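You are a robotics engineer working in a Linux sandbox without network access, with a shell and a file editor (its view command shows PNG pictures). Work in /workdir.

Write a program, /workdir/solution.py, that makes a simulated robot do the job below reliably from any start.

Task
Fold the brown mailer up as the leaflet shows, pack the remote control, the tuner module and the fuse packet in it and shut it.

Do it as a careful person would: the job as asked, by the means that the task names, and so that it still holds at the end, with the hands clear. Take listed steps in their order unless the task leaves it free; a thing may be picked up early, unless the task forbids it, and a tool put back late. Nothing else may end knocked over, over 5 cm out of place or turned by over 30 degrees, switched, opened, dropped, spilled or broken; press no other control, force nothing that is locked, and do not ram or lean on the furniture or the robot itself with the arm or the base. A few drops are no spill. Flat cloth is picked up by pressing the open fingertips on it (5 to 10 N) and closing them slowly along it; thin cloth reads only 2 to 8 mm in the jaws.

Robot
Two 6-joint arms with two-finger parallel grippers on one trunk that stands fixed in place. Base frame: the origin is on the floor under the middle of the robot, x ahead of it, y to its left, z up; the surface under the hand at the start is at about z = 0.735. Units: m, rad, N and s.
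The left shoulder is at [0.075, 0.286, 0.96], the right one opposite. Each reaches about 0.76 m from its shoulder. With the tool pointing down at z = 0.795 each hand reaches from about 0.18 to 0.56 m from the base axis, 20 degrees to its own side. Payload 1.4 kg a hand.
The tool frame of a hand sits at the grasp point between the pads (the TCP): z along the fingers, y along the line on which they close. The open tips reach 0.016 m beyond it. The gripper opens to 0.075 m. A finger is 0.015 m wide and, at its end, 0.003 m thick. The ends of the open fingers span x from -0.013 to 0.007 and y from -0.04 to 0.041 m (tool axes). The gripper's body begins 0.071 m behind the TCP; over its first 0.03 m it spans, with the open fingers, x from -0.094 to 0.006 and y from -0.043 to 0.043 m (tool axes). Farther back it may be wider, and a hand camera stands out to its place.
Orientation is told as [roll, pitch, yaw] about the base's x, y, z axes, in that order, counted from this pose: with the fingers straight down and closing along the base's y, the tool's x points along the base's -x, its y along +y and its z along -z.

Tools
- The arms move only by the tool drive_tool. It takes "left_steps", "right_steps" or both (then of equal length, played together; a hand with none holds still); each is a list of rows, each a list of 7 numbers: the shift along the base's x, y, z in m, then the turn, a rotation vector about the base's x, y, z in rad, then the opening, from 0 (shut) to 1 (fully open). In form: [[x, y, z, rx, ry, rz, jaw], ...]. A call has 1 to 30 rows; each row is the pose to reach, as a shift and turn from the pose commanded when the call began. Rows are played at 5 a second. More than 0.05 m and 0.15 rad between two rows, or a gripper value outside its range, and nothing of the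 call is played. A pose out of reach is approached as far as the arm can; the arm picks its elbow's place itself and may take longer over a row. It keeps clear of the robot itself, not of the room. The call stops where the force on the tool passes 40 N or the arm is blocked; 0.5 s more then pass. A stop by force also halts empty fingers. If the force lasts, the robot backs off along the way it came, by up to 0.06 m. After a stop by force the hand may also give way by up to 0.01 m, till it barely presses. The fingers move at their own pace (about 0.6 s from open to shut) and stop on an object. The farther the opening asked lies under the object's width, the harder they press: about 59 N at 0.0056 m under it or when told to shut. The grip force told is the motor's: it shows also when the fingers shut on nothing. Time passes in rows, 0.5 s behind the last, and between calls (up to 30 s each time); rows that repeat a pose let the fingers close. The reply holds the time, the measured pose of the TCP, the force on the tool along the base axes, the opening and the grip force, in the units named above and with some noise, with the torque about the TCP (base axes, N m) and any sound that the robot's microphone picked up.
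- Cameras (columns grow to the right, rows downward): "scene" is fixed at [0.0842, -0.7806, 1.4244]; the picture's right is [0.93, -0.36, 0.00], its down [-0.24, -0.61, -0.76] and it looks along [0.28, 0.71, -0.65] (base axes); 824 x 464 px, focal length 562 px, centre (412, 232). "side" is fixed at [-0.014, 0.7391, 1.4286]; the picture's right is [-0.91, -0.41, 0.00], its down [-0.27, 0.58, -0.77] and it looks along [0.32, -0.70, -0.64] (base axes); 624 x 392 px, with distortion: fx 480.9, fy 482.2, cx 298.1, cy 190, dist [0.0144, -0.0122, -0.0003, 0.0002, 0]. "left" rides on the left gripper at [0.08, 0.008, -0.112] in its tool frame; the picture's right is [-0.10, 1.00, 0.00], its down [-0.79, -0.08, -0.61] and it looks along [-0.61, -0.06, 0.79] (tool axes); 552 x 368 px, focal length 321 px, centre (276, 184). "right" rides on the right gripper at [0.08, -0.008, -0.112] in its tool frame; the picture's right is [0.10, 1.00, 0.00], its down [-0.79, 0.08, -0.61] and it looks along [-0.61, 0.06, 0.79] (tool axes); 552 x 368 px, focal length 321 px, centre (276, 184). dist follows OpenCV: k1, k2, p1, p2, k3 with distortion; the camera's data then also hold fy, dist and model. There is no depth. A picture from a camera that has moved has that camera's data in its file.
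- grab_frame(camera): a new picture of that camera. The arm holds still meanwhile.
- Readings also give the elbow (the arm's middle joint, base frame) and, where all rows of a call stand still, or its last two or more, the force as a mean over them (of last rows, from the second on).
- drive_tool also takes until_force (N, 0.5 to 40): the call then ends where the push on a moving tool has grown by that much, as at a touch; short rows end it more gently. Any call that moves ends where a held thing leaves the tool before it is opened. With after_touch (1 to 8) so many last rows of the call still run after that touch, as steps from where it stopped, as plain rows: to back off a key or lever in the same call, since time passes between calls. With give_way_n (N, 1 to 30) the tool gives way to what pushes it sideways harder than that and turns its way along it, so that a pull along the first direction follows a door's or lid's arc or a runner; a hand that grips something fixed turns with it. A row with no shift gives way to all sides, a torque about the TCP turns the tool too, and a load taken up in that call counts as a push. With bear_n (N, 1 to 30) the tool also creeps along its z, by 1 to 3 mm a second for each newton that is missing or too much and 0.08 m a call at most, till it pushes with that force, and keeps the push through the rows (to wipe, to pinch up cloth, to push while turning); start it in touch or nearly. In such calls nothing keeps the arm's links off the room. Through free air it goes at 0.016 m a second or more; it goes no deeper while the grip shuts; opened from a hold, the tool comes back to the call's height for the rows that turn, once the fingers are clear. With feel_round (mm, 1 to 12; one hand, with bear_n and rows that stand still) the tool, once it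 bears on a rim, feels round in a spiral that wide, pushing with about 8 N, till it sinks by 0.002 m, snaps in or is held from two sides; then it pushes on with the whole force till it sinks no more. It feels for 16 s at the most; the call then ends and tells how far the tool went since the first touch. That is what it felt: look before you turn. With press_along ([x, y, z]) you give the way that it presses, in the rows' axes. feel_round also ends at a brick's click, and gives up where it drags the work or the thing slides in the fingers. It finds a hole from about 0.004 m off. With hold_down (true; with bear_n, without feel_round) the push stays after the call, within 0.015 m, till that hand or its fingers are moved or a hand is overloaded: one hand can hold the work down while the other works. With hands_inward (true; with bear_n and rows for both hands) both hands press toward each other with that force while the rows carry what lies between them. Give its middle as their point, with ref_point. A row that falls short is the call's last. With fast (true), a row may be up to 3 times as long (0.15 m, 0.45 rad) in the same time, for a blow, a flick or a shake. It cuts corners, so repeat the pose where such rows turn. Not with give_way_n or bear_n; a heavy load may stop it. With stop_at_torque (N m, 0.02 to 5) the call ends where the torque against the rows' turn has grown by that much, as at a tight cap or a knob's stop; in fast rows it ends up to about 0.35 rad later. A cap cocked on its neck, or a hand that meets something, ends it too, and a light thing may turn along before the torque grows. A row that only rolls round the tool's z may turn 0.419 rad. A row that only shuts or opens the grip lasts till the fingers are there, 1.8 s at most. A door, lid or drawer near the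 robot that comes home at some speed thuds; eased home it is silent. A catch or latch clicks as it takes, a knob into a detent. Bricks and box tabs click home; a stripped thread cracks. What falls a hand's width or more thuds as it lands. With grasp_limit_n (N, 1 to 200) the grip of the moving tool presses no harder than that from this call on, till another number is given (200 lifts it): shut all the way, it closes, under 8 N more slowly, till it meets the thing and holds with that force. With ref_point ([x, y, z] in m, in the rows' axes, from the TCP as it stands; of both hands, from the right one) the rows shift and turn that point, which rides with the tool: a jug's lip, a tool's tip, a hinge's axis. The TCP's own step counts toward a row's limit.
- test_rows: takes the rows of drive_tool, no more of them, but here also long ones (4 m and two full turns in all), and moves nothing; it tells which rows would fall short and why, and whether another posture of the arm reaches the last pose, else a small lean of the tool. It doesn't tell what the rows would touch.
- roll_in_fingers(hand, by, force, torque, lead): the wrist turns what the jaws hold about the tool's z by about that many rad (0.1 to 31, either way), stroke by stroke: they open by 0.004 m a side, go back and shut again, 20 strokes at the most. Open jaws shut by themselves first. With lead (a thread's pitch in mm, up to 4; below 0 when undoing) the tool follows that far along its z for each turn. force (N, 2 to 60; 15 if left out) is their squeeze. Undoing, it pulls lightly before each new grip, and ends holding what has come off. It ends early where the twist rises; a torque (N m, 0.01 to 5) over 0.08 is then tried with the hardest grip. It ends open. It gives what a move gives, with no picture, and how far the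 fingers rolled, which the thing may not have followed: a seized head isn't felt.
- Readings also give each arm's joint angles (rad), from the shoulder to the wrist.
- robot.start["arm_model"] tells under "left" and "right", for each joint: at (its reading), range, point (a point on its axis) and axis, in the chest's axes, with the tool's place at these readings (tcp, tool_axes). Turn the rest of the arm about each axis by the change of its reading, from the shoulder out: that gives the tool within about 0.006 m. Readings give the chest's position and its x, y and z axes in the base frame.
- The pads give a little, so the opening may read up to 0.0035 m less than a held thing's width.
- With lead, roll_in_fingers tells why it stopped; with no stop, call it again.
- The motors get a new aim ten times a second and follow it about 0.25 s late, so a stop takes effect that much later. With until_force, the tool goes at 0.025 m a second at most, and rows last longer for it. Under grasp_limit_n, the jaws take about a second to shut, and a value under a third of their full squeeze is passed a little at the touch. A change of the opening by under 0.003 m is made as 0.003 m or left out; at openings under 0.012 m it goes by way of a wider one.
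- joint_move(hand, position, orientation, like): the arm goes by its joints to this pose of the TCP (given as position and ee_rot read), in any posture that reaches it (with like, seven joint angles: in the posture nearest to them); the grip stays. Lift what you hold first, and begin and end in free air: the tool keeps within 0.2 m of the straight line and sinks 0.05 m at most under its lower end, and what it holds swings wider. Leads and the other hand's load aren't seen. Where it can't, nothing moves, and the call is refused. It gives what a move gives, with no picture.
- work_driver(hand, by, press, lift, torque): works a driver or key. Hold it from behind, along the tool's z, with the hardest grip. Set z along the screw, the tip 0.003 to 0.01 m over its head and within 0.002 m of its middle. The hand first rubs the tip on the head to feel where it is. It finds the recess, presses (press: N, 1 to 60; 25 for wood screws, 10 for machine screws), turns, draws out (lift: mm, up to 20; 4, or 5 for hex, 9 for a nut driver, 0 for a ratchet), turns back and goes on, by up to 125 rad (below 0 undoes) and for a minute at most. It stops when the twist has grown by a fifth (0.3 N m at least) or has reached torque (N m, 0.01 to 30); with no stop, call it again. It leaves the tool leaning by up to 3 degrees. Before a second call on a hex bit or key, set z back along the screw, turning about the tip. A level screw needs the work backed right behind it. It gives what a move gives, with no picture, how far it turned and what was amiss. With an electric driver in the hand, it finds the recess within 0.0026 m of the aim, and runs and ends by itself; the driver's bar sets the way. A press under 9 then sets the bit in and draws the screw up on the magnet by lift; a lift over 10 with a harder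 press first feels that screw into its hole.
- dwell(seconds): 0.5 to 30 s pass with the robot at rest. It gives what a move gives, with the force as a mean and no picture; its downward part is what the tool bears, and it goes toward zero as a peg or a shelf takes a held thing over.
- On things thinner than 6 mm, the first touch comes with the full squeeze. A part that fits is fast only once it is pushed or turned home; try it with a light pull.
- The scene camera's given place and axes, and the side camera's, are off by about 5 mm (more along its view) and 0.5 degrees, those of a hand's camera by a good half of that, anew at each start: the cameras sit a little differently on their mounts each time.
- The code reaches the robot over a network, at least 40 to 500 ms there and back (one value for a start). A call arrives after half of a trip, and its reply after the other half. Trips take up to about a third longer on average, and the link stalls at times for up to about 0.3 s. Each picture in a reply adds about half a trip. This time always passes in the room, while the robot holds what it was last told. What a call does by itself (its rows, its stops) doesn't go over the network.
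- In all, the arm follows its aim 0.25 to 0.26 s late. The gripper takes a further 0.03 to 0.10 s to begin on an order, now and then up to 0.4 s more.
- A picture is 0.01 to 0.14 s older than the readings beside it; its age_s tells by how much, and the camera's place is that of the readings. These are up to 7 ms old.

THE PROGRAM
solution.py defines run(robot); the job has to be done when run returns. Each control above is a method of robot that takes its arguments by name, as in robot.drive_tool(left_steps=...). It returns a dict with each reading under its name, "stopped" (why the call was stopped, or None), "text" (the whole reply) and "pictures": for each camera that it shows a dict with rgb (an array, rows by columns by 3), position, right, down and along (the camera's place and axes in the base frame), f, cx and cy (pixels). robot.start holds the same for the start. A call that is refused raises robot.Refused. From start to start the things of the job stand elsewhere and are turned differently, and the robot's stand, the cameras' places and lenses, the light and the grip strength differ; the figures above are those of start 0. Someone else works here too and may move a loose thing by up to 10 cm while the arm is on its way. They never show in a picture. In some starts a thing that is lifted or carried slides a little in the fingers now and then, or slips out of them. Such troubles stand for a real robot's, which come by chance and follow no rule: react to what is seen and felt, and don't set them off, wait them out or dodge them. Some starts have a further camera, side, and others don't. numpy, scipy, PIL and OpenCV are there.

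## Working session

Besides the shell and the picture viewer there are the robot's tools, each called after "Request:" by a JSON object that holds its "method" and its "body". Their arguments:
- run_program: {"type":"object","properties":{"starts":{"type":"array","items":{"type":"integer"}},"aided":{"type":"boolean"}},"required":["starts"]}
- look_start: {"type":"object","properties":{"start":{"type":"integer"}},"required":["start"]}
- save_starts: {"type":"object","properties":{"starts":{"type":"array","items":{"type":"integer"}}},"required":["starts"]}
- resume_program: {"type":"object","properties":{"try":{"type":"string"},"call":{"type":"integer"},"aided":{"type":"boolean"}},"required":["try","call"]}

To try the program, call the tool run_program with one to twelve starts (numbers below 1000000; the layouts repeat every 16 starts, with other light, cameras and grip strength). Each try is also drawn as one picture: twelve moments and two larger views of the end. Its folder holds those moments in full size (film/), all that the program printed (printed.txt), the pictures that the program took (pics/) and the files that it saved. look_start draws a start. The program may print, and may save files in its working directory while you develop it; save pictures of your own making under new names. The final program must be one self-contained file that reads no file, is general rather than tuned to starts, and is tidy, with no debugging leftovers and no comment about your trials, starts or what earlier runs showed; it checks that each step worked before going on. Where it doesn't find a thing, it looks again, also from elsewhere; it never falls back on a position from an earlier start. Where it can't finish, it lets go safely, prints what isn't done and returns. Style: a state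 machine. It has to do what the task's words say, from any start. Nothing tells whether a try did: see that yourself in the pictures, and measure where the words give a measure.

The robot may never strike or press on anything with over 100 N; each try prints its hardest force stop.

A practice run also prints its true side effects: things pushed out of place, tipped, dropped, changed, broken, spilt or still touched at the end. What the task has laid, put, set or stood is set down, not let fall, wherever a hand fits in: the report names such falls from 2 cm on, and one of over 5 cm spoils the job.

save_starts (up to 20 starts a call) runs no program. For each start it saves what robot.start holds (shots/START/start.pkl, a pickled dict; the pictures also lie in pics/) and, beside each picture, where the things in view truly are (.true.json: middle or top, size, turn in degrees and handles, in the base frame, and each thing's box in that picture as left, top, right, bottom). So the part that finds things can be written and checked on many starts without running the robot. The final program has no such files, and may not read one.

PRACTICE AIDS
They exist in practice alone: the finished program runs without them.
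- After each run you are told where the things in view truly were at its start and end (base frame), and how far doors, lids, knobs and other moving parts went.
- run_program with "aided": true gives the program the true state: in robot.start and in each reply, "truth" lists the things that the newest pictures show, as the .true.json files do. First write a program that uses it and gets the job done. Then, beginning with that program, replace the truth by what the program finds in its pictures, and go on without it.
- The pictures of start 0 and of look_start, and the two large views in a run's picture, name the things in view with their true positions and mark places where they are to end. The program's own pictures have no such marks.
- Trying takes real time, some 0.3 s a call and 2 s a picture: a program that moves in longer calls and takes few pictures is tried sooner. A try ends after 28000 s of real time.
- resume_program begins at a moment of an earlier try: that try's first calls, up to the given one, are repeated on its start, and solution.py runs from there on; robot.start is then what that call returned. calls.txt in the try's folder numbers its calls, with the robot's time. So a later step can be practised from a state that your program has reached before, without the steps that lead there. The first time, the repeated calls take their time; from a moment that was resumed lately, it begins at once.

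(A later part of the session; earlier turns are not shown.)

Request:
{"method": "run_program", "body": {"starts": [8,11,12,13,5,7,0,6], "aided": true}}

```text
start 8: the program ran to its end; ended at 52 s after 28 calls; force stops 0; side effects: pk mailer is still touched; picture: runs/007_start8/film.png
truly, at the start (base frame, m): brown mailer middle [0.36, 0.005, 0.747], turned -90.0 degrees; remote control middle [0.419, 0.387, 0.754], turned -159.0 degrees; brown mailer inside top [0.364, 0.005, 0.749], turned -90.0 degrees; tuner module middle [0.575, -0.282, 0.754], turned 179.0 degrees; fuse packet middle [0.358, -0.346, 0.754], turned -142.0 degrees; brown mailer left front ear middle [0.269, 0.124, 0.747], turned to -0.0 degrees (shut 90.0, open 0.0); brown mailer right front ear middle [0.271, -0.116, 0.747], turned to -0.0 degrees (shut 90.0, open 0.0); brown mailer right wall top middle [0.362, -0.168, 0.747], turned to -0.0 degrees (shut 90.0, open 0.0); brown mailer right outer wall middle [0.361, -0.129, 0.747], turned to 0.0 degrees (shut 90.0, open 0.0); brown mailer right inner wall middle [0.362, -0.206, 0.747], turned to -0.0 degrees (shut 90.0, open 0.0); brown mailer front wall middle [0.269, 0.004, 0.747], turned to 0.0 degrees (shut 90.0, open 0.0); brown mailer left outer wall middle [0.359, 0.139, 0.747], turned to 0.0 degrees (shut 90.0, open 0.0); brown mailer left wall top middle [0.359, 0.178, 0.747], turned to -0.0 degrees (shut 90.0, open 0.0); brown mailer left inner wall middle [0.359, 0.216, 0.747], turned to -0.0 degrees (shut 90.0, open 0.0); brown mailer right back ear middle [0.452, -0.115, 0.747], turned to 0.0 degrees (shut 90.0, open 0.0); brown mailer left back ear middle [0.45, 0.125, 0.747], turned to 0.0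 degrees (shut 90.0, open 0.0)
truly, at the end (base frame, m): brown mailer middle [0.361, 0.005, 0.747], turned -90.0 degrees; remote control middle [0.419, 0.387, 0.754], turned -159.0 degrees; brown mailer inside top [0.365, 0.005, 0.749], turned -90.0 degrees; tuner module middle [0.575, -0.282, 0.754], turned 179.0 degrees; fuse packet middle [0.358, -0.346, 0.754], turned -142.0 degrees; brown mailer left outer wall middle [0.361, 0.139, 0.747], turned to 0.0 degrees (shut 90.0, open 0.0); brown mailer right front ear middle [0.27, -0.102, 0.77], turned to 61.9 degrees (shut 90.0, open 0.0); brown mailer left front ear middle [0.27, 0.125, 0.747], turned to 0.0 degrees (shut 90.0, open 0.0); brown mailer left wall top middle [0.361, 0.178, 0.747], turned to -0.0 degrees (shut 90.0, open 0.0); brown mailer right wall top middle [0.36, -0.168, 0.747], turned to -0.0 degrees (shut 90.0, open 0.0); brown mailer right outer wall middle [0.36, -0.129, 0.747], turned to 0.0 degrees (shut 90.0, open 0.0); brown mailer left back ear middle [0.451, 0.125, 0.747], turned to 0.0 degrees (shut 90.0, open 0.0); brown mailer front wall middle [0.269, 0.005, 0.747], turned to 0.2 degrees (shut 90.0, open 0.0); black work board middle [0.441, 0.005, 0.74], turned -90.0 degrees; brown mailer right inner wall middle [0.36, -0.206, 0.747], turned to -0.0 degrees (shut 90.0, open 0.0); brown mailer back wall middle [0.453, 0.005, 0.747], turned to 0.0 degrees (shut 90.0, open 0.0)
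truly, parts that move: brown mailer left front ear turns from 90 (shut) to 0 (open) degrees: -0 at the start, -0 to -0 on the way, 0 at the end; brown mailer right front ear turns from 90 (shut) to 0 (open) degrees: -0 at the start, -0 to 123.4 on the way, 61.9 at the end; brown mailer right wall top turns from 90 (shut) to 0 (open) degrees: -0 at the start, -0 to -0 on the way, -0 at the end; brown mailer right outer wall turns from 90 (shut) to 0 (open) degrees: 0 at the start, 0 to 0 on the way, 0 at the end; brown mailer right inner wall turns from 90 (shut) to 0 (open) degrees: -0 at the start, -0 to -0 on the way, -0 at the end; brown mailer front wall turns from 90 (shut) to 0 (open) degrees: 0 at the start, 0 to 0.5 on the way, 0.2 at the end; brown mailer left outer wall turns from 90 (shut) to 0 (open) degrees: 0 at the start, 0 to 0 on the way, 0 at the end; brown mailer left wall top turns from 90 (shut) to 0 (open) degrees: -0 at the start, -0 to -0 on the way, -0 at the end

start 11: the program ran to its end; ended at 57 s after 28 calls; force stops 0; side effects: pk mailer is still touched; picture: runs/007_start11/film.png
truly, at the start (base frame, m): brown mailer middle [0.361, -0.005, 0.747], turned -89.0 degrees; remote control middle [0.348, 0.371, 0.754], turned 121.0 degrees; brown mailer inside top [0.365, -0.004, 0.749], turned -89.0 degrees; tuner module middle [0.524, -0.369, 0.754], turned 142.0 degrees; fuse packet middle [0.392, -0.407, 0.754], turned 145.0 degrees; brown mailer left inner wall middle [0.359, 0.207, 0.747], turned to -0.0 degrees (shut 90.0, open 0.0); brown mailer left wall top middle [0.359, 0.168, 0.747], turned to -0.0 degrees (shut 90.0, open 0.0); brown mailer left outer wall middle [0.359, 0.129, 0.747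], turned to 0.0 degrees (shut 90.0, open 0.0); brown mailer left front ear middle [0.269, 0.115, 0.747], turned to -0.0 degrees (shut 90.0, open 0.0); brown mailer left back ear middle [0.45, 0.116, 0.747], turned to 0.0 degrees (shut 90.0, open 0.0); brown mailer right inner wall middle [0.363, -0.216, 0.747], turned to -0.0 degrees (shut 90.0, open 0.0)
truly, at the end (base frame, m): brown mailer middle [0.361, -0.005, 0.747], turned -89.0 degrees; remote control middle [0.348, 0.371, 0.754], turned 121.0 degrees; brown mailer inside top [0.365, -0.005, 0.749], turned -89.0 degrees; tuner module middle [0.524, -0.369, 0.754], turned 142.0 degrees; fuse packet middle [0.392, -0.407, 0.754], turned 145.0 degrees; brown mailer left outer wall middle [0.36, 0.129, 0.747], turned to 0.0 degrees (shut 90.0, open 0.0); brown mailer right back ear middle [0.453, -0.096, 0.772], turned to 97.5 degrees (shut 90.0, open 0.0); brown mailer left front ear middle [0.27, 0.114, 0.747], turned to 0.0 degrees (shut 90.0, open 0.0); brown mailer left wall top middle [0.36, 0.168, 0.747], turned to -0.0 degrees (shut 90.0, open 0.0); brown mailer left back ear middle [0.451, 0.116, 0.747], turned to 0.0 degrees (shut 90.0, open 0.0); black work board middle [0.441, -0.004, 0.74], turned -89.0 degrees; brown mailer front wall middle [0.27, -0.006, 0.747], turned to -0.0 degrees (shut 90.0, open 0.0); brown mailer right outer wall middle [0.363, -0.139, 0.747], turned to 0.0 degrees (shut 90.0, open 0.0); brown mailer back wall middle [0.454, -0.004, 0.747], turned to 0.0 degrees (shut 90.0, open 0.0); brown mailer right wall top middle [0.363, -0.178, 0.747], turned to -0.0 degrees (shut 90.0, open 0.0); brown mailer right lid wing middle [0.545, -0.117, 0.747], turned to 0.0 degrees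 (shut 90.0, open 0.0)
truly, parts that move: brown mailer left inner wall turns from 90 (shut) to 0 (open) degrees: -0 at the start, -0 to -0 on the way, -0 at the end; brown mailer left wall top turns from 90 (shut) to 0 (open) degrees: -0 at the start, -0 to -0 on the way, -0 at the end; brown mailer left outer wall turns from 90 (shut) to 0 (open) degrees: 0 at the start, 0 to 0 on the way, 0 at the end; brown mailer left front ear turns from 90 (shut) to 0 (open) degrees: -0 at the start, -0 to -0 on the way, 0 at the end; brown mailer left back ear turns from 90 (shut) to 0 (open) degrees: 0 at the start, 0 to 0 on the way, 0 at the end; brown mailer right inner wall turns from 90 (shut) to 0 (open) degrees: -0 at the start, -0 to -0 on the way, -0 at the end; brown mailer right outer wall turns from 90 (shut) to 0 (open) degrees: 0 at the start, 0 to 0 on the way, 0 at the end; brown mailer right front ear turns from 90 (shut) to 0 (open) degrees: -0 at the start, -0 to -0 on the way, -0 at the end

start 12: the program ran to its end; ended at 39 s after 27 calls; force stops 0; side effects: pk mailer left side is still touched; pk mailer left roll is still touched; picture: runs/007_start12/film.png
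truly, at the start (base frame, m): brown mailer middle [0.367, -0.02, 0.747], turned -90.0 degrees; remote control middle [0.41, 0.402, 0.754], turned 123.0 degrees; brown mailer inside top [0.371, -0.02, 0.749], turned -90.0 degrees; tuner module middle [0.517, -0.24, 0.754], turned 100.0 degrees; fuse packet middle [0.377, -0.439, 0.754], turned -29.0 degrees; brown mailer right inner wall middle [0.367, -0.231, 0.747], turned to -0.0 degrees (shut 90.0, open 0.0); brown mailer right wall top middle [0.367, -0.193, 0.747], turned to -0.0 degrees (shut 90.0, open 0.0); brown mailer right outer wall middle [0.367, -0.154, 0.747], turned to 0.0 degrees (shut 90.0, open 0.0); brown mailer right front ear middle [0.276, -0.14, 0.747], turned to -0.0 degrees (shut 90.0, open 0.0); brown mailer right back ear middle [0.458, -0.14, 0.747], turned to 0.0 degrees (shut 90.0, open 0.0); brown mailer front wall middle [0.275, -0.02, 0.747], turned to 0.0 degrees (shut 90.0, open 0.0); brown mailer right lid wing middle [0.549, -0.134, 0.747], turned to 0.0 degrees (shut 90.0, open 0.0); brown mailer left inner wall middle [0.367, 0.191, 0.747], turned to -0.0 degrees (shut 90.0, open 0.0); black work board middle [0.447, -0.02, 0.74], turned -90.0 degrees; brown mailer back wall middle [0.459, -0.02, 0.747], turned to -0.0 degrees (shut 90.0, open 0.0); brown mailer left wall top middle [0.367, 0.153, 0.747], turned to -0.0 degrees (shut 90.0, open 0.0)
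truly, at the end (base frame, m): brown mailer middle [0.377, -0.023, 0.747], turned -87.0 degrees; remote control middle [0.41, 0.402, 0.754], turned 123.0 degrees; brown mailer inside top [0.381, -0.022, 0.749], turned -87.0 degrees; tuner module middle [0.517, -0.24, 0.754], turned 100.0 degrees; fuse packet middle [0.377, -0.439, 0.754], turned -29.0 degrees; brown mailer left wall top middle [0.368, 0.15, 0.747], turned to 0.8 degrees (shut 90.0, open 0.0); brown mailer left inner wall middle [0.366, 0.188, 0.748], turned to 0.0 degrees (shut 90.0, open 0.0); brown mailer left outer wall middle [0.37, 0.111, 0.747], turned to -0.1 degrees (shut 90.0, open 0.0); brown mailer front wall middle [0.286, -0.027, 0.748], turned to 1.0 degrees (shut 90.0, open 0.0); brown mailer left front ear middle [0.281, 0.093, 0.748], turned to 0.1 degrees (shut 90.0, open 0.0); brown mailer left back ear middle [0.462, 0.102, 0.748], turned to 0.3 degrees (shut 90.0, open 0.0); brown mailer right front ear middle [0.293, -0.147, 0.748], turned to -0.0 degrees (shut 90.0, open 0.0); brown mailer right outer wall middle [0.384, -0.156, 0.747], turned to -0.1 degrees (shut 90.0, open 0.0); black work board middle [0.447, -0.02, 0.74], turned -90.0 degrees; brown mailer left lid wing middle [0.553, 0.1, 0.748], turned to 0.3 degrees (shut 90.0, open 0.0); brown mailer back wall middle [0.469, -0.018, 0.747], turned to -0.0 degrees (shut 90.0, open 0.0)
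truly, parts that move: brown mailer right inner wall turns from 90 (shut) to 0 (open) degrees: -0 at the start, -0 to -0 on the way, 0 at the end; brown mailer right wall top turns from 90 (shut) to 0 (open) degrees: -0 at the start, -0 to 0.1 on the way, 0.1 at the end; brown mailer right outer wall turns from 90 (shut) to 0 (open) degrees: 0 at the start, -0.1 to 0 on the way, -0.1 at the end; brown mailer right front ear turns from 90 (shut) to 0 (open) degrees: -0 at the start, -0 to -0 on the way, -0 at the end; brown mailer right back ear turns from 90 (shut) to 0 (open) degrees: 0 at the start, 0 to 0 on the way, 0 at the end; brown mailer front wall turns from 90 (shut) to 0 (open) degrees: 0 at the start, 0 to 1 on the way, 1 at the end; brown mailer right lid wing turns from 90 (shut) to 0 (open) degrees: 0 at the start, 0 to 0 on the way, 0 at the end; brown mailer left inner wall turns from 90 (shut) to 0 (open) degrees: -0 at the start, -0 to -0 on the way, 0 at the end

start 13: the program ran to its end; ended at 51 s after 26 calls; force stops 1, the hardest at 40 N; side effects: pk mailer is still touched; picture: runs/007_start13/film.png
truly, at the start (base frame, m): brown mailer middle [0.361, -0.002, 0.747], turned -91.0 degrees; remote control middle [0.435, 0.416, 0.754], turned -142.0 degrees; brown mailer inside top [0.365, -0.002, 0.749], turned -91.0 degrees; tuner module middle [0.471, -0.368, 0.754], turned 106.0 degrees; fuse packet middle [0.304, -0.357, 0.754], turned 150.0 degrees; brown mailer right inner wall middle [0.359, -0.214, 0.747], turned to -0.0 degrees (shut 90.0, open 0.0); brown mailer left outer wall middle [0.362, 0.132, 0.747], turned to 0.0 degrees (shut 90.0, open 0.0); brown mailer left front ear middle [0.272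, 0.119, 0.747], turned to -0.0 degrees (shut 90.0, open 0.0); brown mailer right wall top middle [0.359, -0.175, 0.747], turned to -0.0 degrees (shut 90.0, open 0.0); brown mailer left wall top middle [0.363, 0.17, 0.747], turned to -0.0 degrees (shut 90.0, open 0.0); brown mailer left inner wall middle [0.363, 0.209, 0.747], turned to -0.0 degrees (shut 90.0, open 0.0); brown mailer right outer wall middle [0.359, -0.136, 0.747], turned to 0.0 degrees (shut 90.0, open 0.0); brown mailer front wall middle [0.269, -0.001, 0.747], turned to 0.0 degrees (shut 90.0, open 0.0); brown mailer left back ear middle [0.453, 0.117, 0.747], turned to 0.0 degrees (shut 90.0, open 0.0); brown mailer right back ear middle [0.45, -0.124, 0.747], turned to 0.0 degrees (shut 90.0, open 0.0); brown mailer right front ear middle [0.269, -0.122, 0.747], turned to -0.0 degrees (shut 90.0, open 0.0)
truly, at the end (base frame, m): brown mailer middle [0.378, 0.075, 0.747], turned -95.0 degrees; remote control middle [0.435, 0.416, 0.754], turned -142.0 degrees; brown mailer inside top [0.382, 0.075, 0.749], turned -95.0 degrees; tuner module middle [0.471, -0.368, 0.754], turned 106.0 degrees; fuse packet middle [0.304, -0.357, 0.754], turned 150.0 degrees; brown mailer right inner wall middle [0.361, -0.12, 0.8], turned to 14.3 degrees (shut 90.0, open 0.0); brown mailer front wall middle [0.286, 0.083, 0.748], turned to 0.2 degrees (shut 90.0, open 0.0); brown mailer right wall top middle [0.364, -0.092, 0.774], turned to 9.9 degrees (shut 90.0, open 0.0); brown mailer back wall middle [0.469, 0.068, 0.748], turned to 0.0 degrees (shut 90.0, open 0.0); black work board middle [0.441, -0.003, 0.74], turned -91.0 degrees; brown mailer left outer wall middle [0.389, 0.209, 0.748], turned to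 0.0 degrees (shut 90.0, open 0.0); brown mailer right outer wall middle [0.367, -0.056, 0.76], turned to 20.4 degrees (shut 90.0, open 0.0); brown mailer left front ear middle [0.297, 0.203, 0.748], turned to 0.1 degrees (shut 90.0, open 0.0); brown mailer right front ear middle [0.277, -0.037, 0.748], turned to 0.1 degrees (shut 90.0, open 0.0); brown mailer left back ear middle [0.478, 0.187, 0.748], turned to 0.2 degrees (shut 90.0, open 0.0); brown mailer right back ear middle [0.458, -0.052, 0.748], turned to 0.1 degrees (shut 90.0, open 0.0)
truly, parts that move: brown mailer right inner wall turns from 90 (shut) to 0 (open) degrees: -0 at the start, -0 to 37.9 on the way, 14.3 at the end; brown mailer left outer wall turns from 90 (shut) to 0 (open) degrees: 0 at the start, 0 to 0 on the way, 0 at the end; brown mailer left front ear turns from 90 (shut) to 0 (open) degrees: -0 at the start, -0 to 0.1 on the way, 0.1 at the end; brown mailer right wall top turns from 90 (shut) to 0 (open) degrees: -0 at the start, -0 to 27.7 on the way, 9.9 at the end; brown mailer left wall top turns from 90 (shut) to 0 (open) degrees: -0 at the start, -0.1 to -0 on the way, -0.1 at the end; brown mailer left inner wall turns from 90 (shut) to 0 (open) degrees: -0 at the start, -0 to -0 on the way, -0 at the end; brown mailer right outer wall turns from 90 (shut) to 0 (open) degrees: 0 at the start, 0 to 45.7 on the way, 20.4 at the end; brown mailer front wall turns from 90 (shut) to 0 (open) degrees: 0 at the start, 0 to 0.2 on the way, 0.2 at the end

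start 5: the program ran to its end; ended at 42 s after 26 calls; force stops 0; side effects: none; picture: runs/007_start5/film.png
truly, at the start (base frame, m): brown mailer middle [0.417, -0.02, 0.747], turned -90.0 degrees; remote control middle [0.424, 0.367, 0.754], turned -68.0 degrees; brown mailer inside top [0.421, -0.02, 0.749], turned -90.0 degrees; tuner module middle [0.599, -0.338, 0.754], turned 10.0 degrees; fuse packet middle [0.553, -0.439, 0.754], turned 62.0 degrees; brown mailer left front ear middle [0.326, 0.1, 0.747], turned to -0.0 degrees (shut 90.0, open 0.0); brown mailer left outer wall middle [0.417, 0.114, 0.747], turned to 0.0 degrees (shut 90.0, open 0.0); brown mailer left wall top middle [0.417, 0.153, 0.747], turned to -0.0 degrees (shut 90.0, open 0.0); brown mailer left inner wall middle [0.417, 0.191, 0.747], turned to -0.0 degrees (shut 90.0, open 0.0); brown mailer front wall middle [0.325, -0.02, 0.747], turned to 0.0 degrees (shut 90.0, open 0.0); brown mailer left back ear middle [0.508, 0.1, 0.747], turned to 0.0 degrees (shut 90.0, open 0.0); black work board middle [0.497, -0.02, 0.74], turned -90.0 degrees; brown mailer back wall middle [0.509, -0.02, 0.747], turned to -0.0 degrees (shut 90.0, open 0.0); brown mailer right front ear middle [0.326, -0.14, 0.747], turned to -0.0 degrees (shut 90.0, open 0.0); brown mailer left lid wing middle [0.599, 0.093, 0.747], turned to 0.0 degrees (shut 90.0, open 0.0); brown mailer right outer wall middle [0.417, -0.154, 0.747], turned to 0.0 degrees (shut 90.0, open 0.0)
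truly, at the end (base frame, m): brown mailer middle [0.417, -0.02, 0.747], turned -90.0 degrees; remote control middle [0.424, 0.367, 0.754], turned -68.0 degrees; brown mailer inside top [0.421, -0.02, 0.749], turned -90.0 degrees; tuner module middle [0.599, -0.338, 0.754], turned 10.0 degrees; fuse packet middle [0.553, -0.439, 0.754], turned 62.0 degrees; brown mailer front wall middle [0.326, -0.02, 0.747], turned to 0.0 degrees (shut 90.0, open 0.0); brown mailer left inner wall middle [0.418, 0.191, 0.748], turned to -0.0 degrees (shut 90.0, open 0.0); brown mailer left wall top middle [0.418, 0.153, 0.748], turned to 0.8 degrees (shut 90.0, open 0.0); brown mailer right front ear middle [0.327, -0.14, 0.747], turned to 0.0 degrees (shut 90.0, open 0.0); brown mailer left outer wall middle [0.418, 0.114, 0.748], turned to 0.2 degrees (shut 90.0, open 0.0); brown mailer left back ear middle [0.508, 0.1, 0.747], turned to 0.0 degrees (shut 90.0, open 0.0); brown mailer left front ear middle [0.327, 0.1, 0.747], turned to -0.0 degrees (shut 90.0, open 0.0); brown mailer right outer wall middle [0.417, -0.154, 0.748], turned to 0.0 degrees (shut 90.0, open 0.0); brown mailer right wall top middle [0.417, -0.193, 0.748], turned to -0.0 degrees (shut 90.0, open 0.0); black work board middle [0.497, -0.02, 0.74], turned -90.0 degrees; brown mailer right inner wall middle [0.417, -0.231, 0.748], turned to -0.0 degrees (shut 90.0, open 0.0)
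truly, parts that move: brown mailer left front ear turns from 90 (shut) to 0 (open) degrees: -0 at the start, -0 to -0 on the way, -0 at the end; brown mailer left outer wall turns from 90 (shut) to 0 (open) degrees: 0 at the start, -0.1 to 0.2 on the way, 0.2 at the end; brown mailer left wall top turns from 90 (shut) to 0 (open) degrees: -0 at the start, -0 to 0.9 on the way, 0.8 at the end; brown mailer left inner wall turns from 90 (shut) to 0 (open) degrees: -0 at the start, -0 to -0 on the way, -0 at the end; brown mailer front wall turns from 90 (shut) to 0 (open) degrees: 0 at the start, 0 to 0 on the way, 0 at the end; brown mailer left back ear turns from 90 (shut) to 0 (open) degrees: 0 at the start, 0 to 0 on the way, 0 at the end; brown mailer back wall turns from 90 (shut) to 0 (open) degrees: -0 at the start, -0 to -0 on the way, 0 at the end; brown mailer right front ear turns from 90 (shut) to 0 (open) degrees: -0 at the start, -0 to -0 on the way, 0 at the end

start 7: the program ran to its end; ended at 42 s after 24 calls; force stops 0; side effects: none; picture: runs/007_start7/film.png
truly, at the start (base frame, m): brown mailer middle [0.412, -0.028, 0.747], turned -90.0 degrees; remote control middle [0.399, 0.334, 0.754], turned 65.0 degrees; brown mailer inside top [0.416, -0.028, 0.749], turned -90.0 degrees; tuner module middle [0.544, -0.389, 0.754], turned 32.0 degrees; fuse packet middle [0.38, -0.353, 0.754], turned -96.0 degrees; brown mailer right front ear middle [0.322, -0.148, 0.747], turned to -0.0 degrees (shut 90.0, open 0.0); brown mailer right wall top middle [0.412, -0.2, 0.747], turned to -0.0 degrees (shut 90.0, open 0.0); brown mailer right outer wall middle [0.412, -0.162, 0.747], turned to 0.0 degrees (shut 90.0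, open 0.0); brown mailer right inner wall middle [0.412, -0.239, 0.747], turned to -0.0 degrees (shut 90.0, open 0.0); brown mailer right back ear middle [0.503, -0.148, 0.747], turned to 0.0 degrees (shut 90.0, open 0.0); brown mailer front wall middle [0.32, -0.028, 0.747], turned to 0.0 degrees (shut 90.0, open 0.0); black work board middle [0.492, -0.027, 0.74], turned -90.0 degrees; brown mailer back wall middle [0.504, -0.027, 0.747], turned to -0.0 degrees (shut 90.0, open 0.0); brown mailer right lid wing middle [0.594, -0.141, 0.747], turned to 0.0 degrees (shut 90.0, open 0.0); brown mailer left inner wall middle [0.412, 0.184, 0.747], turned to -0.0 degrees (shut 90.0, open 0.0); brown mailer left front ear middle [0.321, 0.092, 0.747], turned to -0.0 degrees (shut 90.0, open 0.0)
truly, at the end (base frame, m): brown mailer middle [0.405, -0.019, 0.747], turned -92.0 degrees; remote control middle [0.399, 0.334, 0.754], turned 65.0 degrees; brown mailer inside top [0.409, -0.019, 0.749], turned -92.0 degrees; tuner module middle [0.544, -0.389, 0.754], turned 32.0 degrees; fuse packet middle [0.38, -0.353, 0.754], turned -96.0 degrees; brown mailer left inner wall middle [0.411, 0.192, 0.748], turned to -0.0 degrees (shut 90.0, open 0.0); brown mailer left wall top middle [0.41, 0.154, 0.748], turned to 0.4 degrees (shut 90.0, open 0.0); brown mailer left outer wall middle [0.409, 0.115, 0.748], turned to 0.1 degrees (shut 90.0, open 0.0); brown mailer front wall middle [0.314, -0.016, 0.748], turned to 0.3 degrees (shut 90.0, open 0.0); brown mailer left back ear middle [0.499, 0.099, 0.748], turned to 1.1 degrees (shut 90.0, open 0.0); brown mailer left front ear middle [0.318, 0.104, 0.748], turned to 1.1 degrees (shut 90.0, open 0.0); brown mailer right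 front ear middle [0.312, -0.134, 0.759], turned to 27.3 degrees (shut 90.0, open 0.0); brown mailer right outer wall middle [0.402, -0.153, 0.748], turned to 0.0 degrees (shut 90.0, open 0.0); brown mailer back wall middle [0.498, -0.022, 0.747], turned to 0.0 degrees (shut 90.0, open 0.0); black work board middle [0.492, -0.027, 0.74], turned -90.0 degrees; brown mailer right wall top middle [0.401, -0.192, 0.748], turned to 0.0 degrees (shut 90.0, open 0.0)
truly, parts that move: brown mailer right front ear turns from 90 (shut) to 0 (open) degrees: -0 at the start, -0 to 60.8 on the way, 27.3 at the end; brown mailer right wall top turns from 90 (shut) to 0 (open) degrees: -0 at the start, -0 to -0 on the way, 0 at the end; brown mailer right outer wall turns from 90 (shut) to 0 (open) degrees: 0 at the start, 0 to 0 on the way, 0 at the end; brown mailer right inner wall turns from 90 (shut) to 0 (open) degrees: -0 at the start, -0 to -0 on the way, -0 at the end; brown mailer right back ear turns from 90 (shut) to 0 (open) degrees: 0 at the start, 0 to 54.2 on the way, 23.4 at the end; brown mailer front wall turns from 90 (shut) to 0 (open) degrees: 0 at the start, -0.1 to 0.3 on the way, 0.3 at the end; brown mailer back wall turns from 90 (shut) to 0 (open) degrees: -0 at the start, -0 to -0 on the way, 0 at the end; brown mailer right lid wing turns from 90 (shut) to 0 (open) degrees: 0 at the start, 0 to 0 on the way, 0 at the end

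start 0: the program ran to its end; ended at 35 s after 27 calls; force stops 0; side effects: pk mailer left side is still touched; pk mailer left roll is still touched; picture: runs/007_start0/film.png
truly, at the start (base frame, m): brown mailer middle [0.317, -0.02, 0.747], turned -90.0 degrees; remote control middle [0.418, 0.393, 0.754], turned 67.0 degrees; brown mailer inside top [0.321, -0.02, 0.749], turned -90.0 degrees; tuner module middle [0.506, -0.393, 0.754], turned 96.0 degrees; fuse packet middle [0.272, -0.408, 0.754], turned -114.0 degrees; brown mailer left front ear middle [0.226, 0.1, 0.747], turned to -0.0 degrees (shut 90.0, open 0.0); brown mailer left outer wall middle [0.317, 0.114, 0.747], turned to 0.0 degrees (shut 90.0, open 0.0); brown mailer left wall top middle [0.317, 0.153, 0.747], turned to -0.0 degrees (shut 90.0, open 0.0); brown mailer front wall middle [0.225, -0.02, 0.747], turned to 0.0 degrees (shut 90.0, open 0.0); brown mailer left inner wall middle [0.317, 0.191, 0.747], turned to -0.0 degrees (shut 90.0, open 0.0); brown mailer right inner wall middle [0.317, -0.231, 0.747], turned to -0.0 degrees (shut 90.0, open 0.0); brown mailer left back ear middle [0.408, 0.1, 0.747], turned to 0.0 degrees (shut 90.0, open 0.0); brown mailer right wall top middle [0.317, -0.193, 0.747], turned to -0.0 degrees (shut 90.0, open 0.0); brown mailer right outer wall middle [0.317, -0.154, 0.747], turned to 0.0 degrees (shut 90.0, open 0.0); black work board middle [0.397, -0.02, 0.74], turned -90.0 degrees; brown mailer back wall middle [0.409, -0.02, 0.747], turned to -0.0 degrees (shut 90.0, open 0.0)
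truly, at the end (base frame, m): brown mailer middle [0.317, -0.021, 0.747], turned -90.0 degrees; remote control middle [0.418, 0.393, 0.754], turned 67.0 degrees; brown mailer inside top [0.321, -0.021, 0.749], turned -90.0 degrees; tuner module middle [0.506, -0.393, 0.754], turned 96.0 degrees; fuse packet middle [0.272, -0.408, 0.754], turned -114.0 degrees; brown mailer left wall top middle [0.317, 0.152, 0.747], turned to 0.6 degrees (shut 90.0, open 0.0); brown mailer left outer wall middle [0.317, 0.113, 0.747], turned to -0.1 degrees (shut 90.0, open 0.0); brown mailer left inner wall middle [0.317, 0.19, 0.748], turned to -0.0 degrees (shut 90.0, open 0.0); brown mailer right back ear middle [0.408, -0.141, 0.747], turned to 0.1 degrees (shut 90.0, open 0.0); brown mailer back wall middle [0.41, -0.02, 0.747], turned to 0.0 degrees (shut 90.0, open 0.0); black work board middle [0.397, -0.02, 0.74], turned -90.0 degrees; brown mailer right lid wing middle [0.5, -0.134, 0.747], turned to 0.0 degrees (shut 90.0, open 0.0); brown mailer left back ear middle [0.408, 0.1, 0.747], turned to 0.0 degrees (shut 90.0, open 0.0); brown mailer left front ear middle [0.227, 0.099, 0.747], turned to -0.0 degrees (shut 90.0, open 0.0); brown mailer lid middle [0.5, -0.02, 0.747], turned to 0.0 degrees (shut 90.0, open 0.0); brown mailer right outer wall middle [0.318, -0.155, 0.747], turned to 0.0 degrees (shut 90.0, open 0.0)
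truly, parts that move: brown mailer left front ear turns from 90 (shut) to 0 (open) degrees: -0 at the start, -0 to -0 on the way, -0 at the end; brown mailer left outer wall turns from 90 (shut) to 0 (open) degrees: 0 at the start, -0.1 to 0 on the way, -0.1 at the end; brown mailer left wall top turns from 90 (shut) to 0 (open) degrees: -0 at the start, -0 to 0.6 on the way, 0.6 at the end; brown mailer front wall turns from 90 (shut) to 0 (open) degrees: 0 at the start, 0 to 0 on the way, 0 at the end; brown mailer left inner wall turns from 90 (shut) to 0 (open) degrees: -0 at the start, -0 to -0 on the way, -0 at the end; brown mailer right inner wall turns from 90 (shut) to 0 (open) degrees: -0 at the start, -0 to -0 on the way, 0 at the end; brown mailer left back ear turns from 90 (shut) to 0 (open) degrees: 0 at the start, 0 to 0 on the way, 0 at the end; brown mailer right wall top turns from 90 (shut) to 0 (open) degrees: -0 at the start, -0 to -0 on the way, -0 at the end

start 6: the program ran to its end; ended at 43 s after 30 calls; force stops 0; side effects: pk mailer left side is still touched; pk mailer left roll is still touched; pk mailer left inner is still touched; pk mailer right back ear is still touched; picture: runs/007_start6/film.png
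truly, at the start (base frame, m): brown mailer middle [0.31, -0.045, 0.747], turned -91.0 degrees; remote control middle [0.323, 0.356, 0.754], turned -44.0 degrees; brown mailer inside top [0.314, -0.045, 0.749], turned -91.0 degrees; tuner module middle [0.469, -0.282, 0.754], turned -169.0 degrees; fuse packet middle [0.266, -0.371, 0.754], turned -103.0 degrees; brown mailer left outer wall middle [0.312, 0.089, 0.747], turned to 0.0 degrees (shut 90.0, open 0.0); brown mailer left front ear middle [0.221, 0.077, 0.747], turned to -0.0 degrees (shut 90.0, open 0.0); brown mailer left wall top middle [0.313, 0.128, 0.747], turned to -0.0 degrees (shut 90.0, open 0.0); brown mailer front wall middle [0.218, -0.044, 0.747], turned to 0.0 degrees (shut 90.0, open 0.0); brown mailer left back ear middle [0.402, 0.074, 0.747], turned to 0.0 degrees (shut 90.0, open 0.0); brown mailer left inner wall middle [0.313, 0.166, 0.747], turned to -0.0 degrees (shut 90.0, open 0.0); brown mailer back wall middle [0.402, -0.046, 0.747], turned to -0.0 degrees (shut 90.0, open 0.0); black work board middle [0.39, -0.046, 0.74], turned -91.0 degrees; brown mailer right inner wall middle [0.307, -0.256, 0.747], turned to -0.0 degrees (shut 90.0, open 0.0); brown mailer right wall top middle [0.307, -0.218, 0.747], turned to -0.0 degrees (shut 90.0, open 0.0); brown mailer right outer wall middle [0.308, -0.179, 0.747], turned to 0.0 degrees (shut 90.0, open 0.0)
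truly, at the end (base frame, m): brown mailer middle [0.337, -0.047, 0.785], turned -83.0 degrees; remote control middle [0.323, 0.356, 0.754], turned -44.0 degrees; brown mailer inside top [0.341, -0.046, 0.786], turned -83.0 degrees; tuner module middle [0.469, -0.282, 0.754], turned -169.0 degrees; fuse packet middle [0.266, -0.371, 0.754], turned -103.0 degrees; brown mailer left wall top middle [0.316, 0.12, 0.747], turned to 8.5 degrees (shut 90.0, open 0.0); brown mailer left inner wall middle [0.311, 0.158, 0.747], turned to 0.7 degrees (shut 90.0, open 0.0); brown mailer left outer wall middle [0.321, 0.082, 0.753], turned to 6.4 degrees (shut 90.0, open 0.0); brown mailer right back ear middle [0.44, -0.14, 0.831], turned to 42.6 degrees (shut 90.0, open 0.0); brown mailer back wall middle [0.428, -0.036, 0.785], turned to -0.0 degrees (shut 90.0, open 0.0); brown mailer right outer wall middle [0.353, -0.175, 0.82], turned to -1.1 degrees (shut 90.0, open 0.0); black work board middle [0.39, -0.046, 0.74], turned -91.0 degrees; brown mailer left front ear middle [0.232, 0.057, 0.754], turned to 2.1 degrees (shut 90.0, open 0.0); brown mailer left back ear middle [0.412, 0.079, 0.754], turned to 2.2 degrees (shut 90.0, open 0.0); brown mailer right lid wing middle [0.531, -0.133, 0.814], turned to -1.4 degrees (shut 90.0, open 0.0); brown mailer right wall top middle [0.357, -0.213, 0.829], turned to 0.0 degrees (shut 90.0, open 0.0)
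truly, parts that move: brown mailer left outer wall turns from 90 (shut) to 0 (open) degrees: 0 at the start, -0.1 to 10 on the way, 6.4 at the end; brown mailer left front ear turns from 90 (shut) to 0 (open) degrees: -0 at the start, -0 to 5.9 on the way, 2.1 at the end; brown mailer left wall top turns from 90 (shut) to 0 (open) degrees: -0 at the start, -0 to 11 on the way, 8.5 at the end; brown mailer front wall turns from 90 (shut) to 0 (open) degrees: 0 at the start, 0 to 0 on the way, 0 at the end; brown mailer left back ear turns from 90 (shut) to 0 (open) degrees: 0 at the start, 0 to 5.5 on the way, 2.2 at the end; brown mailer left inner wall turns from 90 (shut) to 0 (open) degrees: -0 at the start, -0 to 0.7 on the way, 0.7 at the end; brown mailer back wall turns from 90 (shut) to 0 (open) degrees: -0 at the start, -0 to 3 on the way, -0 at the end; brown mailer right inner wall turns from 90 (shut) to 0 (open) degrees: -0 at the start, -0 to -0 on the way, 0 at the end
```

```bash
cd /workdir; n=$(ls runs | tail -1 | cut -c1-3); for d in runs/$n*; do echo $d; cut -c1-150 $d/log.txt; done
```

```text
runs/007_start0
14 ['(-3,3,1,-1,2,-1)', '(-1,0,-0,-1,2,1)']
18 trouble the right hand does not reach
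18 wing lift (53,-144,120) (52,-146,118) F (-2,-1,0) (317,-20,747) 0 
20 wing off (190,-169,15) (183,-169,10) F (0,-0,1) (317,-20,747) 0 
20 trouble the right hand does not reach
20 under (190,-169,15) (184,-168,10) F (0,-0,1) (317,-20,747) 0 
23 up (190,-115,25) (189,-115,23) F (-4,-2,1) (317,-20,747) 0 
24 in (187,-97,40) (186,-96,37) F (0,-0,-1) (317,-20,747) 0 
26 in (185,-67,50) (185,-70,47) F (-6,-3,0) (317,-20,747) 0 
31 back60 (92,-60,48) (90,-62,43) F (3,0,-2) (317,-20,747) 0 
32 back90 (64,-60,60) (63,-61,57) F (3,-1,-1) (317,-21,747) 0 
33 back130 (25,-60,51) (20,-61,48) F (2,-1,-2) (317,-21,747) 0 
35 off (110,-60,40) (109,-60,39) F (-4,-0,1) (317,-21,747) 0 
runs/007_start11
16 ['(-2,1,1,-4,-3,-1)', '(-0,-1,-4,-0,3,-2)']
27 ear lift (85,-129,40) (84,-132,35) F (-2,-5,2) (361,-5,747) 1 rbe=44
29 ear off (85,-166,15) (78,-171,6) F (2,0,0) (361,-5,747) 1 rbe=18
34 ear150 (85,-63,24) (82,-65,20) F (-3,-2,2) (361,-5,747) 1 rbe=146
36 off (85,-141,56) (86,-142,56) F (-1,1,-0) (361,-5,747) 1 rbe=75
39 ear178 (85,-56,6) (81,-58,6) F (-4,-3,4) (361,-5,747) 1 rbe=172
42 off (85,-131,63) (88,-131,62) F (0,-1,-0) (361,-5,747) 1 rbe=92
45 ear178 (85,-56,6) (83,-58,3) F (-3,-0,11) (361,-5,747) 1 rbe=172
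48 off (85,-131,63) (89,-132,65) F (0,-0,-1) (361,-5,747) 1 rbe=98
56 later (85,-131,63) (88,-132,67) F (-0,-1,-1) (361,-5,747) 1 rbe=98
runs/007_start12
15 ['(0,-2,-1,-3,-3,1)', '(-2,1,5,-6,-1,-0)']
24 front lift (-103,-40,55) (-78,-35,49) F (-1,-1,-1) (377,-22,747) 3 lwt=1 fw=1
25 front off (-147,-40,15) (-152,-46,15) F (-0,-1,2) (377,-22,747) 3 lwt=1 fw=1
27 ! None ["right hand out of reach, approached as far as the arm can: row 5 (row 5: the arm would meet the robot's body; short by 0.002 m and 0.087 r
27 trouble a move was cut short
27 front90 (-146,-43,8) (-146,-43,8) F (1,2,-2) (377,-22,747) 3 lwt=1 fw=1
30 off (-135,-40,46) (-129,-34,53) F (1,2,0) (377,-22,747) 3 lwt=1 fw=1
31 ! None ["right hand out of reach, approached as far as the arm can: row 2 (row 2: the arm would meet the robot's body; short by 0.01 m and 0.052 ra
31 trouble a move was cut short
31 front135 (-132,-38,44) (-132,-38,44) F (1,1,-0) (377,-22,747) 3 lwt=1 fw=1
34 off (-120,-40,66) (-118,-39,66) F (1,2,-0) (377,-22,747) 3 lwt=1 fw=1
35 ! None ["right hand out of reach, approached as far as the arm can: row 2 (row 2: the arm would meet the robot's body; short by 0.007 m and 0.122 r
35 trouble a move was cut short
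35 front178 (-122,-46,55) (-122,-46,55) F (0,-0,1) (377,-22,747) 3 lwt=1 fw=1
38 off (-101,-40,80) (-99,-38,79) F (1,0,-1) (377,-23,747) 3 lwt=1 fw=1
runs/007_start13
17 ['(-4,-2,1,-2,2,0)', '(0,-0,-0,-1,1,-1)']
29 inner lift (-0,-210,63) (-5,-213,59) F (-1,-3,1) (361,-2,747) -1 riw=36 rwt=23
31 inner off (0,-264,15) (-7,-266,12) F (-0,1,2) (361,-2,747) -1 riw=14 rwt=7
37 inner90 (0,-176,61) (-1,-180,58) F (2,-4,-1) (361,-3,747) -1 riw=38 rwt=28 row=16
39 off (-0,-252,47) (3,-253,43) F (-0,1,-2) (361,-3,747) -1 riw=17 rwt=10 row=4
41 ! stopped in row 7 (right hand): the force on the tool passed its limit at 40 N (the readings are from after the stop); the commanded pose is now t
41 trouble a move was cut short
41 outer90 (1,-224,-4) (1,-224,-4) F (-0,1,1) (367,19,747) -1 riw=10 rwt=7 row=2
45 off (-0,-178,47) (-0,-175,45) F (0,0,-2) (367,23,747) -2 riw=19 rwt=13 row=24
48 outer120 (0,-71,55) (-4,-73,52) F (-2,-4,4) (377,75,747) -5 rwt=11 riw=14 row=46
51 off (0,-168,60) (1,-163,60) F (1,0,-2) (378,75,747) -5 riw=14 rwt=10 row=20
runs/007_start5
15 ['(-5,1,-1,1,-2,2)', '(-4,3,0,-2,2,1)']
22 ! None ["right hand out of reach, approached as far as the arm can: row 16 (row 16: the arm would meet the robot's body; short by 0.011 m and 0.017
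22 trouble a move was cut short
22 front back-edge lift (-140,-40,25) (-140,-40,25) F (1,0,1) (417,-20,747) 0 lwt=1
24 ! None ["right hand out of reach, approached as far as the arm can: row 4 (row 4: the arm would meet the robot's body; short by 0.003 m and 0.0 rad
24 trouble a move was cut short
24 front back-edge off (-139,-45,26) (-139,-45,26) F (-0,-0,1) (417,-20,747) 0 lwt=1
26 unhold (0,200,80) (5,198,82) F (0,-1,-2) (417,-20,747) 0 lwt=1
26 ! None ["right hand out of reach, approached as far as the arm can: row 1 (row 1: the arm would meet the robot's body; short by 0.003 m and 0.087 r
26 trouble a move was cut short
26 front90 (-137,-43,26) (-137,-43,26) F (0,0,1) (417,-20,747) 0 lwt=1
29 off (-135,-40,46) (-139,-45,38) F (3,2,-0) (417,-20,747) 0 lwt=1
31 ! None ["right hand out of reach, approached as far as the arm can: row 6 (row 6: the arm would meet the robot's body; short by 0.004 m and 0.035 r
31 trouble a move was cut short
31 front135 (-136,-42,31) (-136,-42,31) F (0,-1,2) (417,-20,747) 0 lwt=1
33 off (-120,-40,66) (-120,-41,58) F (1,2,-1) (417,-20,747) 0 lwt=1
39 front178 (2,-40,7) (1,-40,3) F (-5,-2,6) (417,-20,747) 0 lwt=1
42 off (-101,-40,80) (-100,-37,73) F (1,2,-2) (417,-20,747) 0 lwt=1
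runs/007_start6
15 ['(-1,-2,-1,-1,2,-1)', '(-1,-1,-2,5,4,-1)']
27 wing lift (95,-129,40) (94,-133,35) F (0,-5,1) (312,-45,747) -1 lwt=1 rbe=43
28 wing off (95,-166,15) (92,-166,14) F (-0,0,0) (312,-45,747) -1 lwt=1 rbe=17
32 under (95,-128,3) (94,-130,1) F (2,-2,-2) (312,-45,747) -1 lwt=1 rbe=23
34 up (95,-123,25) (94,-125,23) F (2,-2,-2) (312,-45,754) -1 lwt=2 rbe=31 low=1 lbe=1
35 in (92,-105,28) (93,-110,25) F (2,-4,-2) (312,-45,755) -1 rbe=45 lwt=2 low=2 lfe=1 lbe=1
37 in (90,-75,30) (92,-95,17) F (2,-9,-1) (313,-45,757) -1 rbe=51 lwt=3 low=3 row=-1 lfe=2 lbe=2
39 back60 (92,-60,48) (106,-81,32) F (3,-3,-2) (326,-45,771) 3 lwt=5 rbe=48 low=6 row=-1 bw=1 lfe=3 lbe=3
40 back90 (65,-60,60) (76,-67,53) F (6,-4,-1) (317,-39,791) 0 lwt=11 low=7 rbe=42 row=-4 lfe=2 lbe=2
41 back130 (25,-60,51) (50,-69,48) F (5,-7,-0) (302,-38,788) -5 lwt=8 low=10 rbe=43 row=-5 bw=3 lfe=6 lbe=6
43 off (110,-60,40) (111,-65,36) F (-3,-0,2) (337,-47,784) 7 lwt=8 liw=1 low=6 rbe=43 row=-1 lfe=2 lbe=2 rlw=-1
runs/007_start7
13 ['(2,-2,-3,-6,5,-0)', '(-0,-0,-2,-4,-1,2)']
24 ear -20 lift (-85,-114,49) (-90,-118,45) F (-3,-5,2) (410,-27,747) -1 lwt=1 rfe=61
26 ear -20 off (-85,-166,15) (-91,-169,14) F (-0,0,1) (410,-27,747) -1 lwt=1 rfe=27
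31 ear -12 3N lift (85,-122,45) (83,-125,41) F (-4,-5,2) (411,-27,747) -1 lwt=2 rbe=54 lfe=1 lbe=1
32 ear -12 3N off (85,-166,15) (79,-171,15) F (3,1,-1) (411,-27,747) -1 lwt=2 rbe=24 lfe=1 lbe=1
34 unhold (-0,200,80) (5,199,82) F (0,-1,-2) (411,-26,748) -1 rbe=24 lwt=1 lbe=1 lfe=1
38 press (0,0,3) (-18,-14,7) F (-1,-1,16) (410,-22,747) -1 rfe=27 rbe=23 lfe=1
40 drag (-70,20,3) (-42,4,9) F (6,-2,6) (406,-19,747) -1 rfe=27 lfe=1 lbe=1
42 up (-70,20,100) (-63,19,101) F (1,0,-1) (405,-19,747) -2 lbe=1 lfe=1 rfe=27
runs/007_start8
12 ['(1,1,-3,1,2,-1)', '(-6,3,5,1,0,-1)']
23 ear lift (-85,-129,40) (-89,-129,36) F (-0,-4,0) (360,5,747) 0 rfe=48
25 ear off (-85,-166,15) (-90,-170,13) F (-1,1,1) (360,5,747) 0 rfe=20
29 ear90 (-85,-98,40) (-86,-100,38) F (-0,-2,-2) (360,5,747) 0 rfe=82
31 off (-85,-157,36) (-80,-157,37) F (-1,-0,-1) (360,5,747) 0 rfe=40
33 ear90 (-85,-98,40) (-87,-100,39) F (0,0,-2) (360,5,747) 0 rfe=82
35 off (-85,-157,36) (-79,-157,37) F (-0,0,-2) (360,5,747) 0 rfe=42
37 ear90 (-85,-98,40) (-87,-102,38) F (-1,-2,-2) (360,5,747) 0 rfe=82
46 held (-85,-98,40) (-85,-100,40) F (1,-1,-1) (361,5,747) 0 rfe=83
48 off (-85,-157,36) (-80,-157,36) F (-1,0,-2) (361,5,747) 0 rfe=47
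50 ear135 (-85,-70,31) (-85,-72,31) F (-1,-2,2) (361,5,747) 0 rfe=123
52 off (-85,-145,52) (-80,-146,53) F (-1,0,-1) (361,5,747) 0 rfe=62
```

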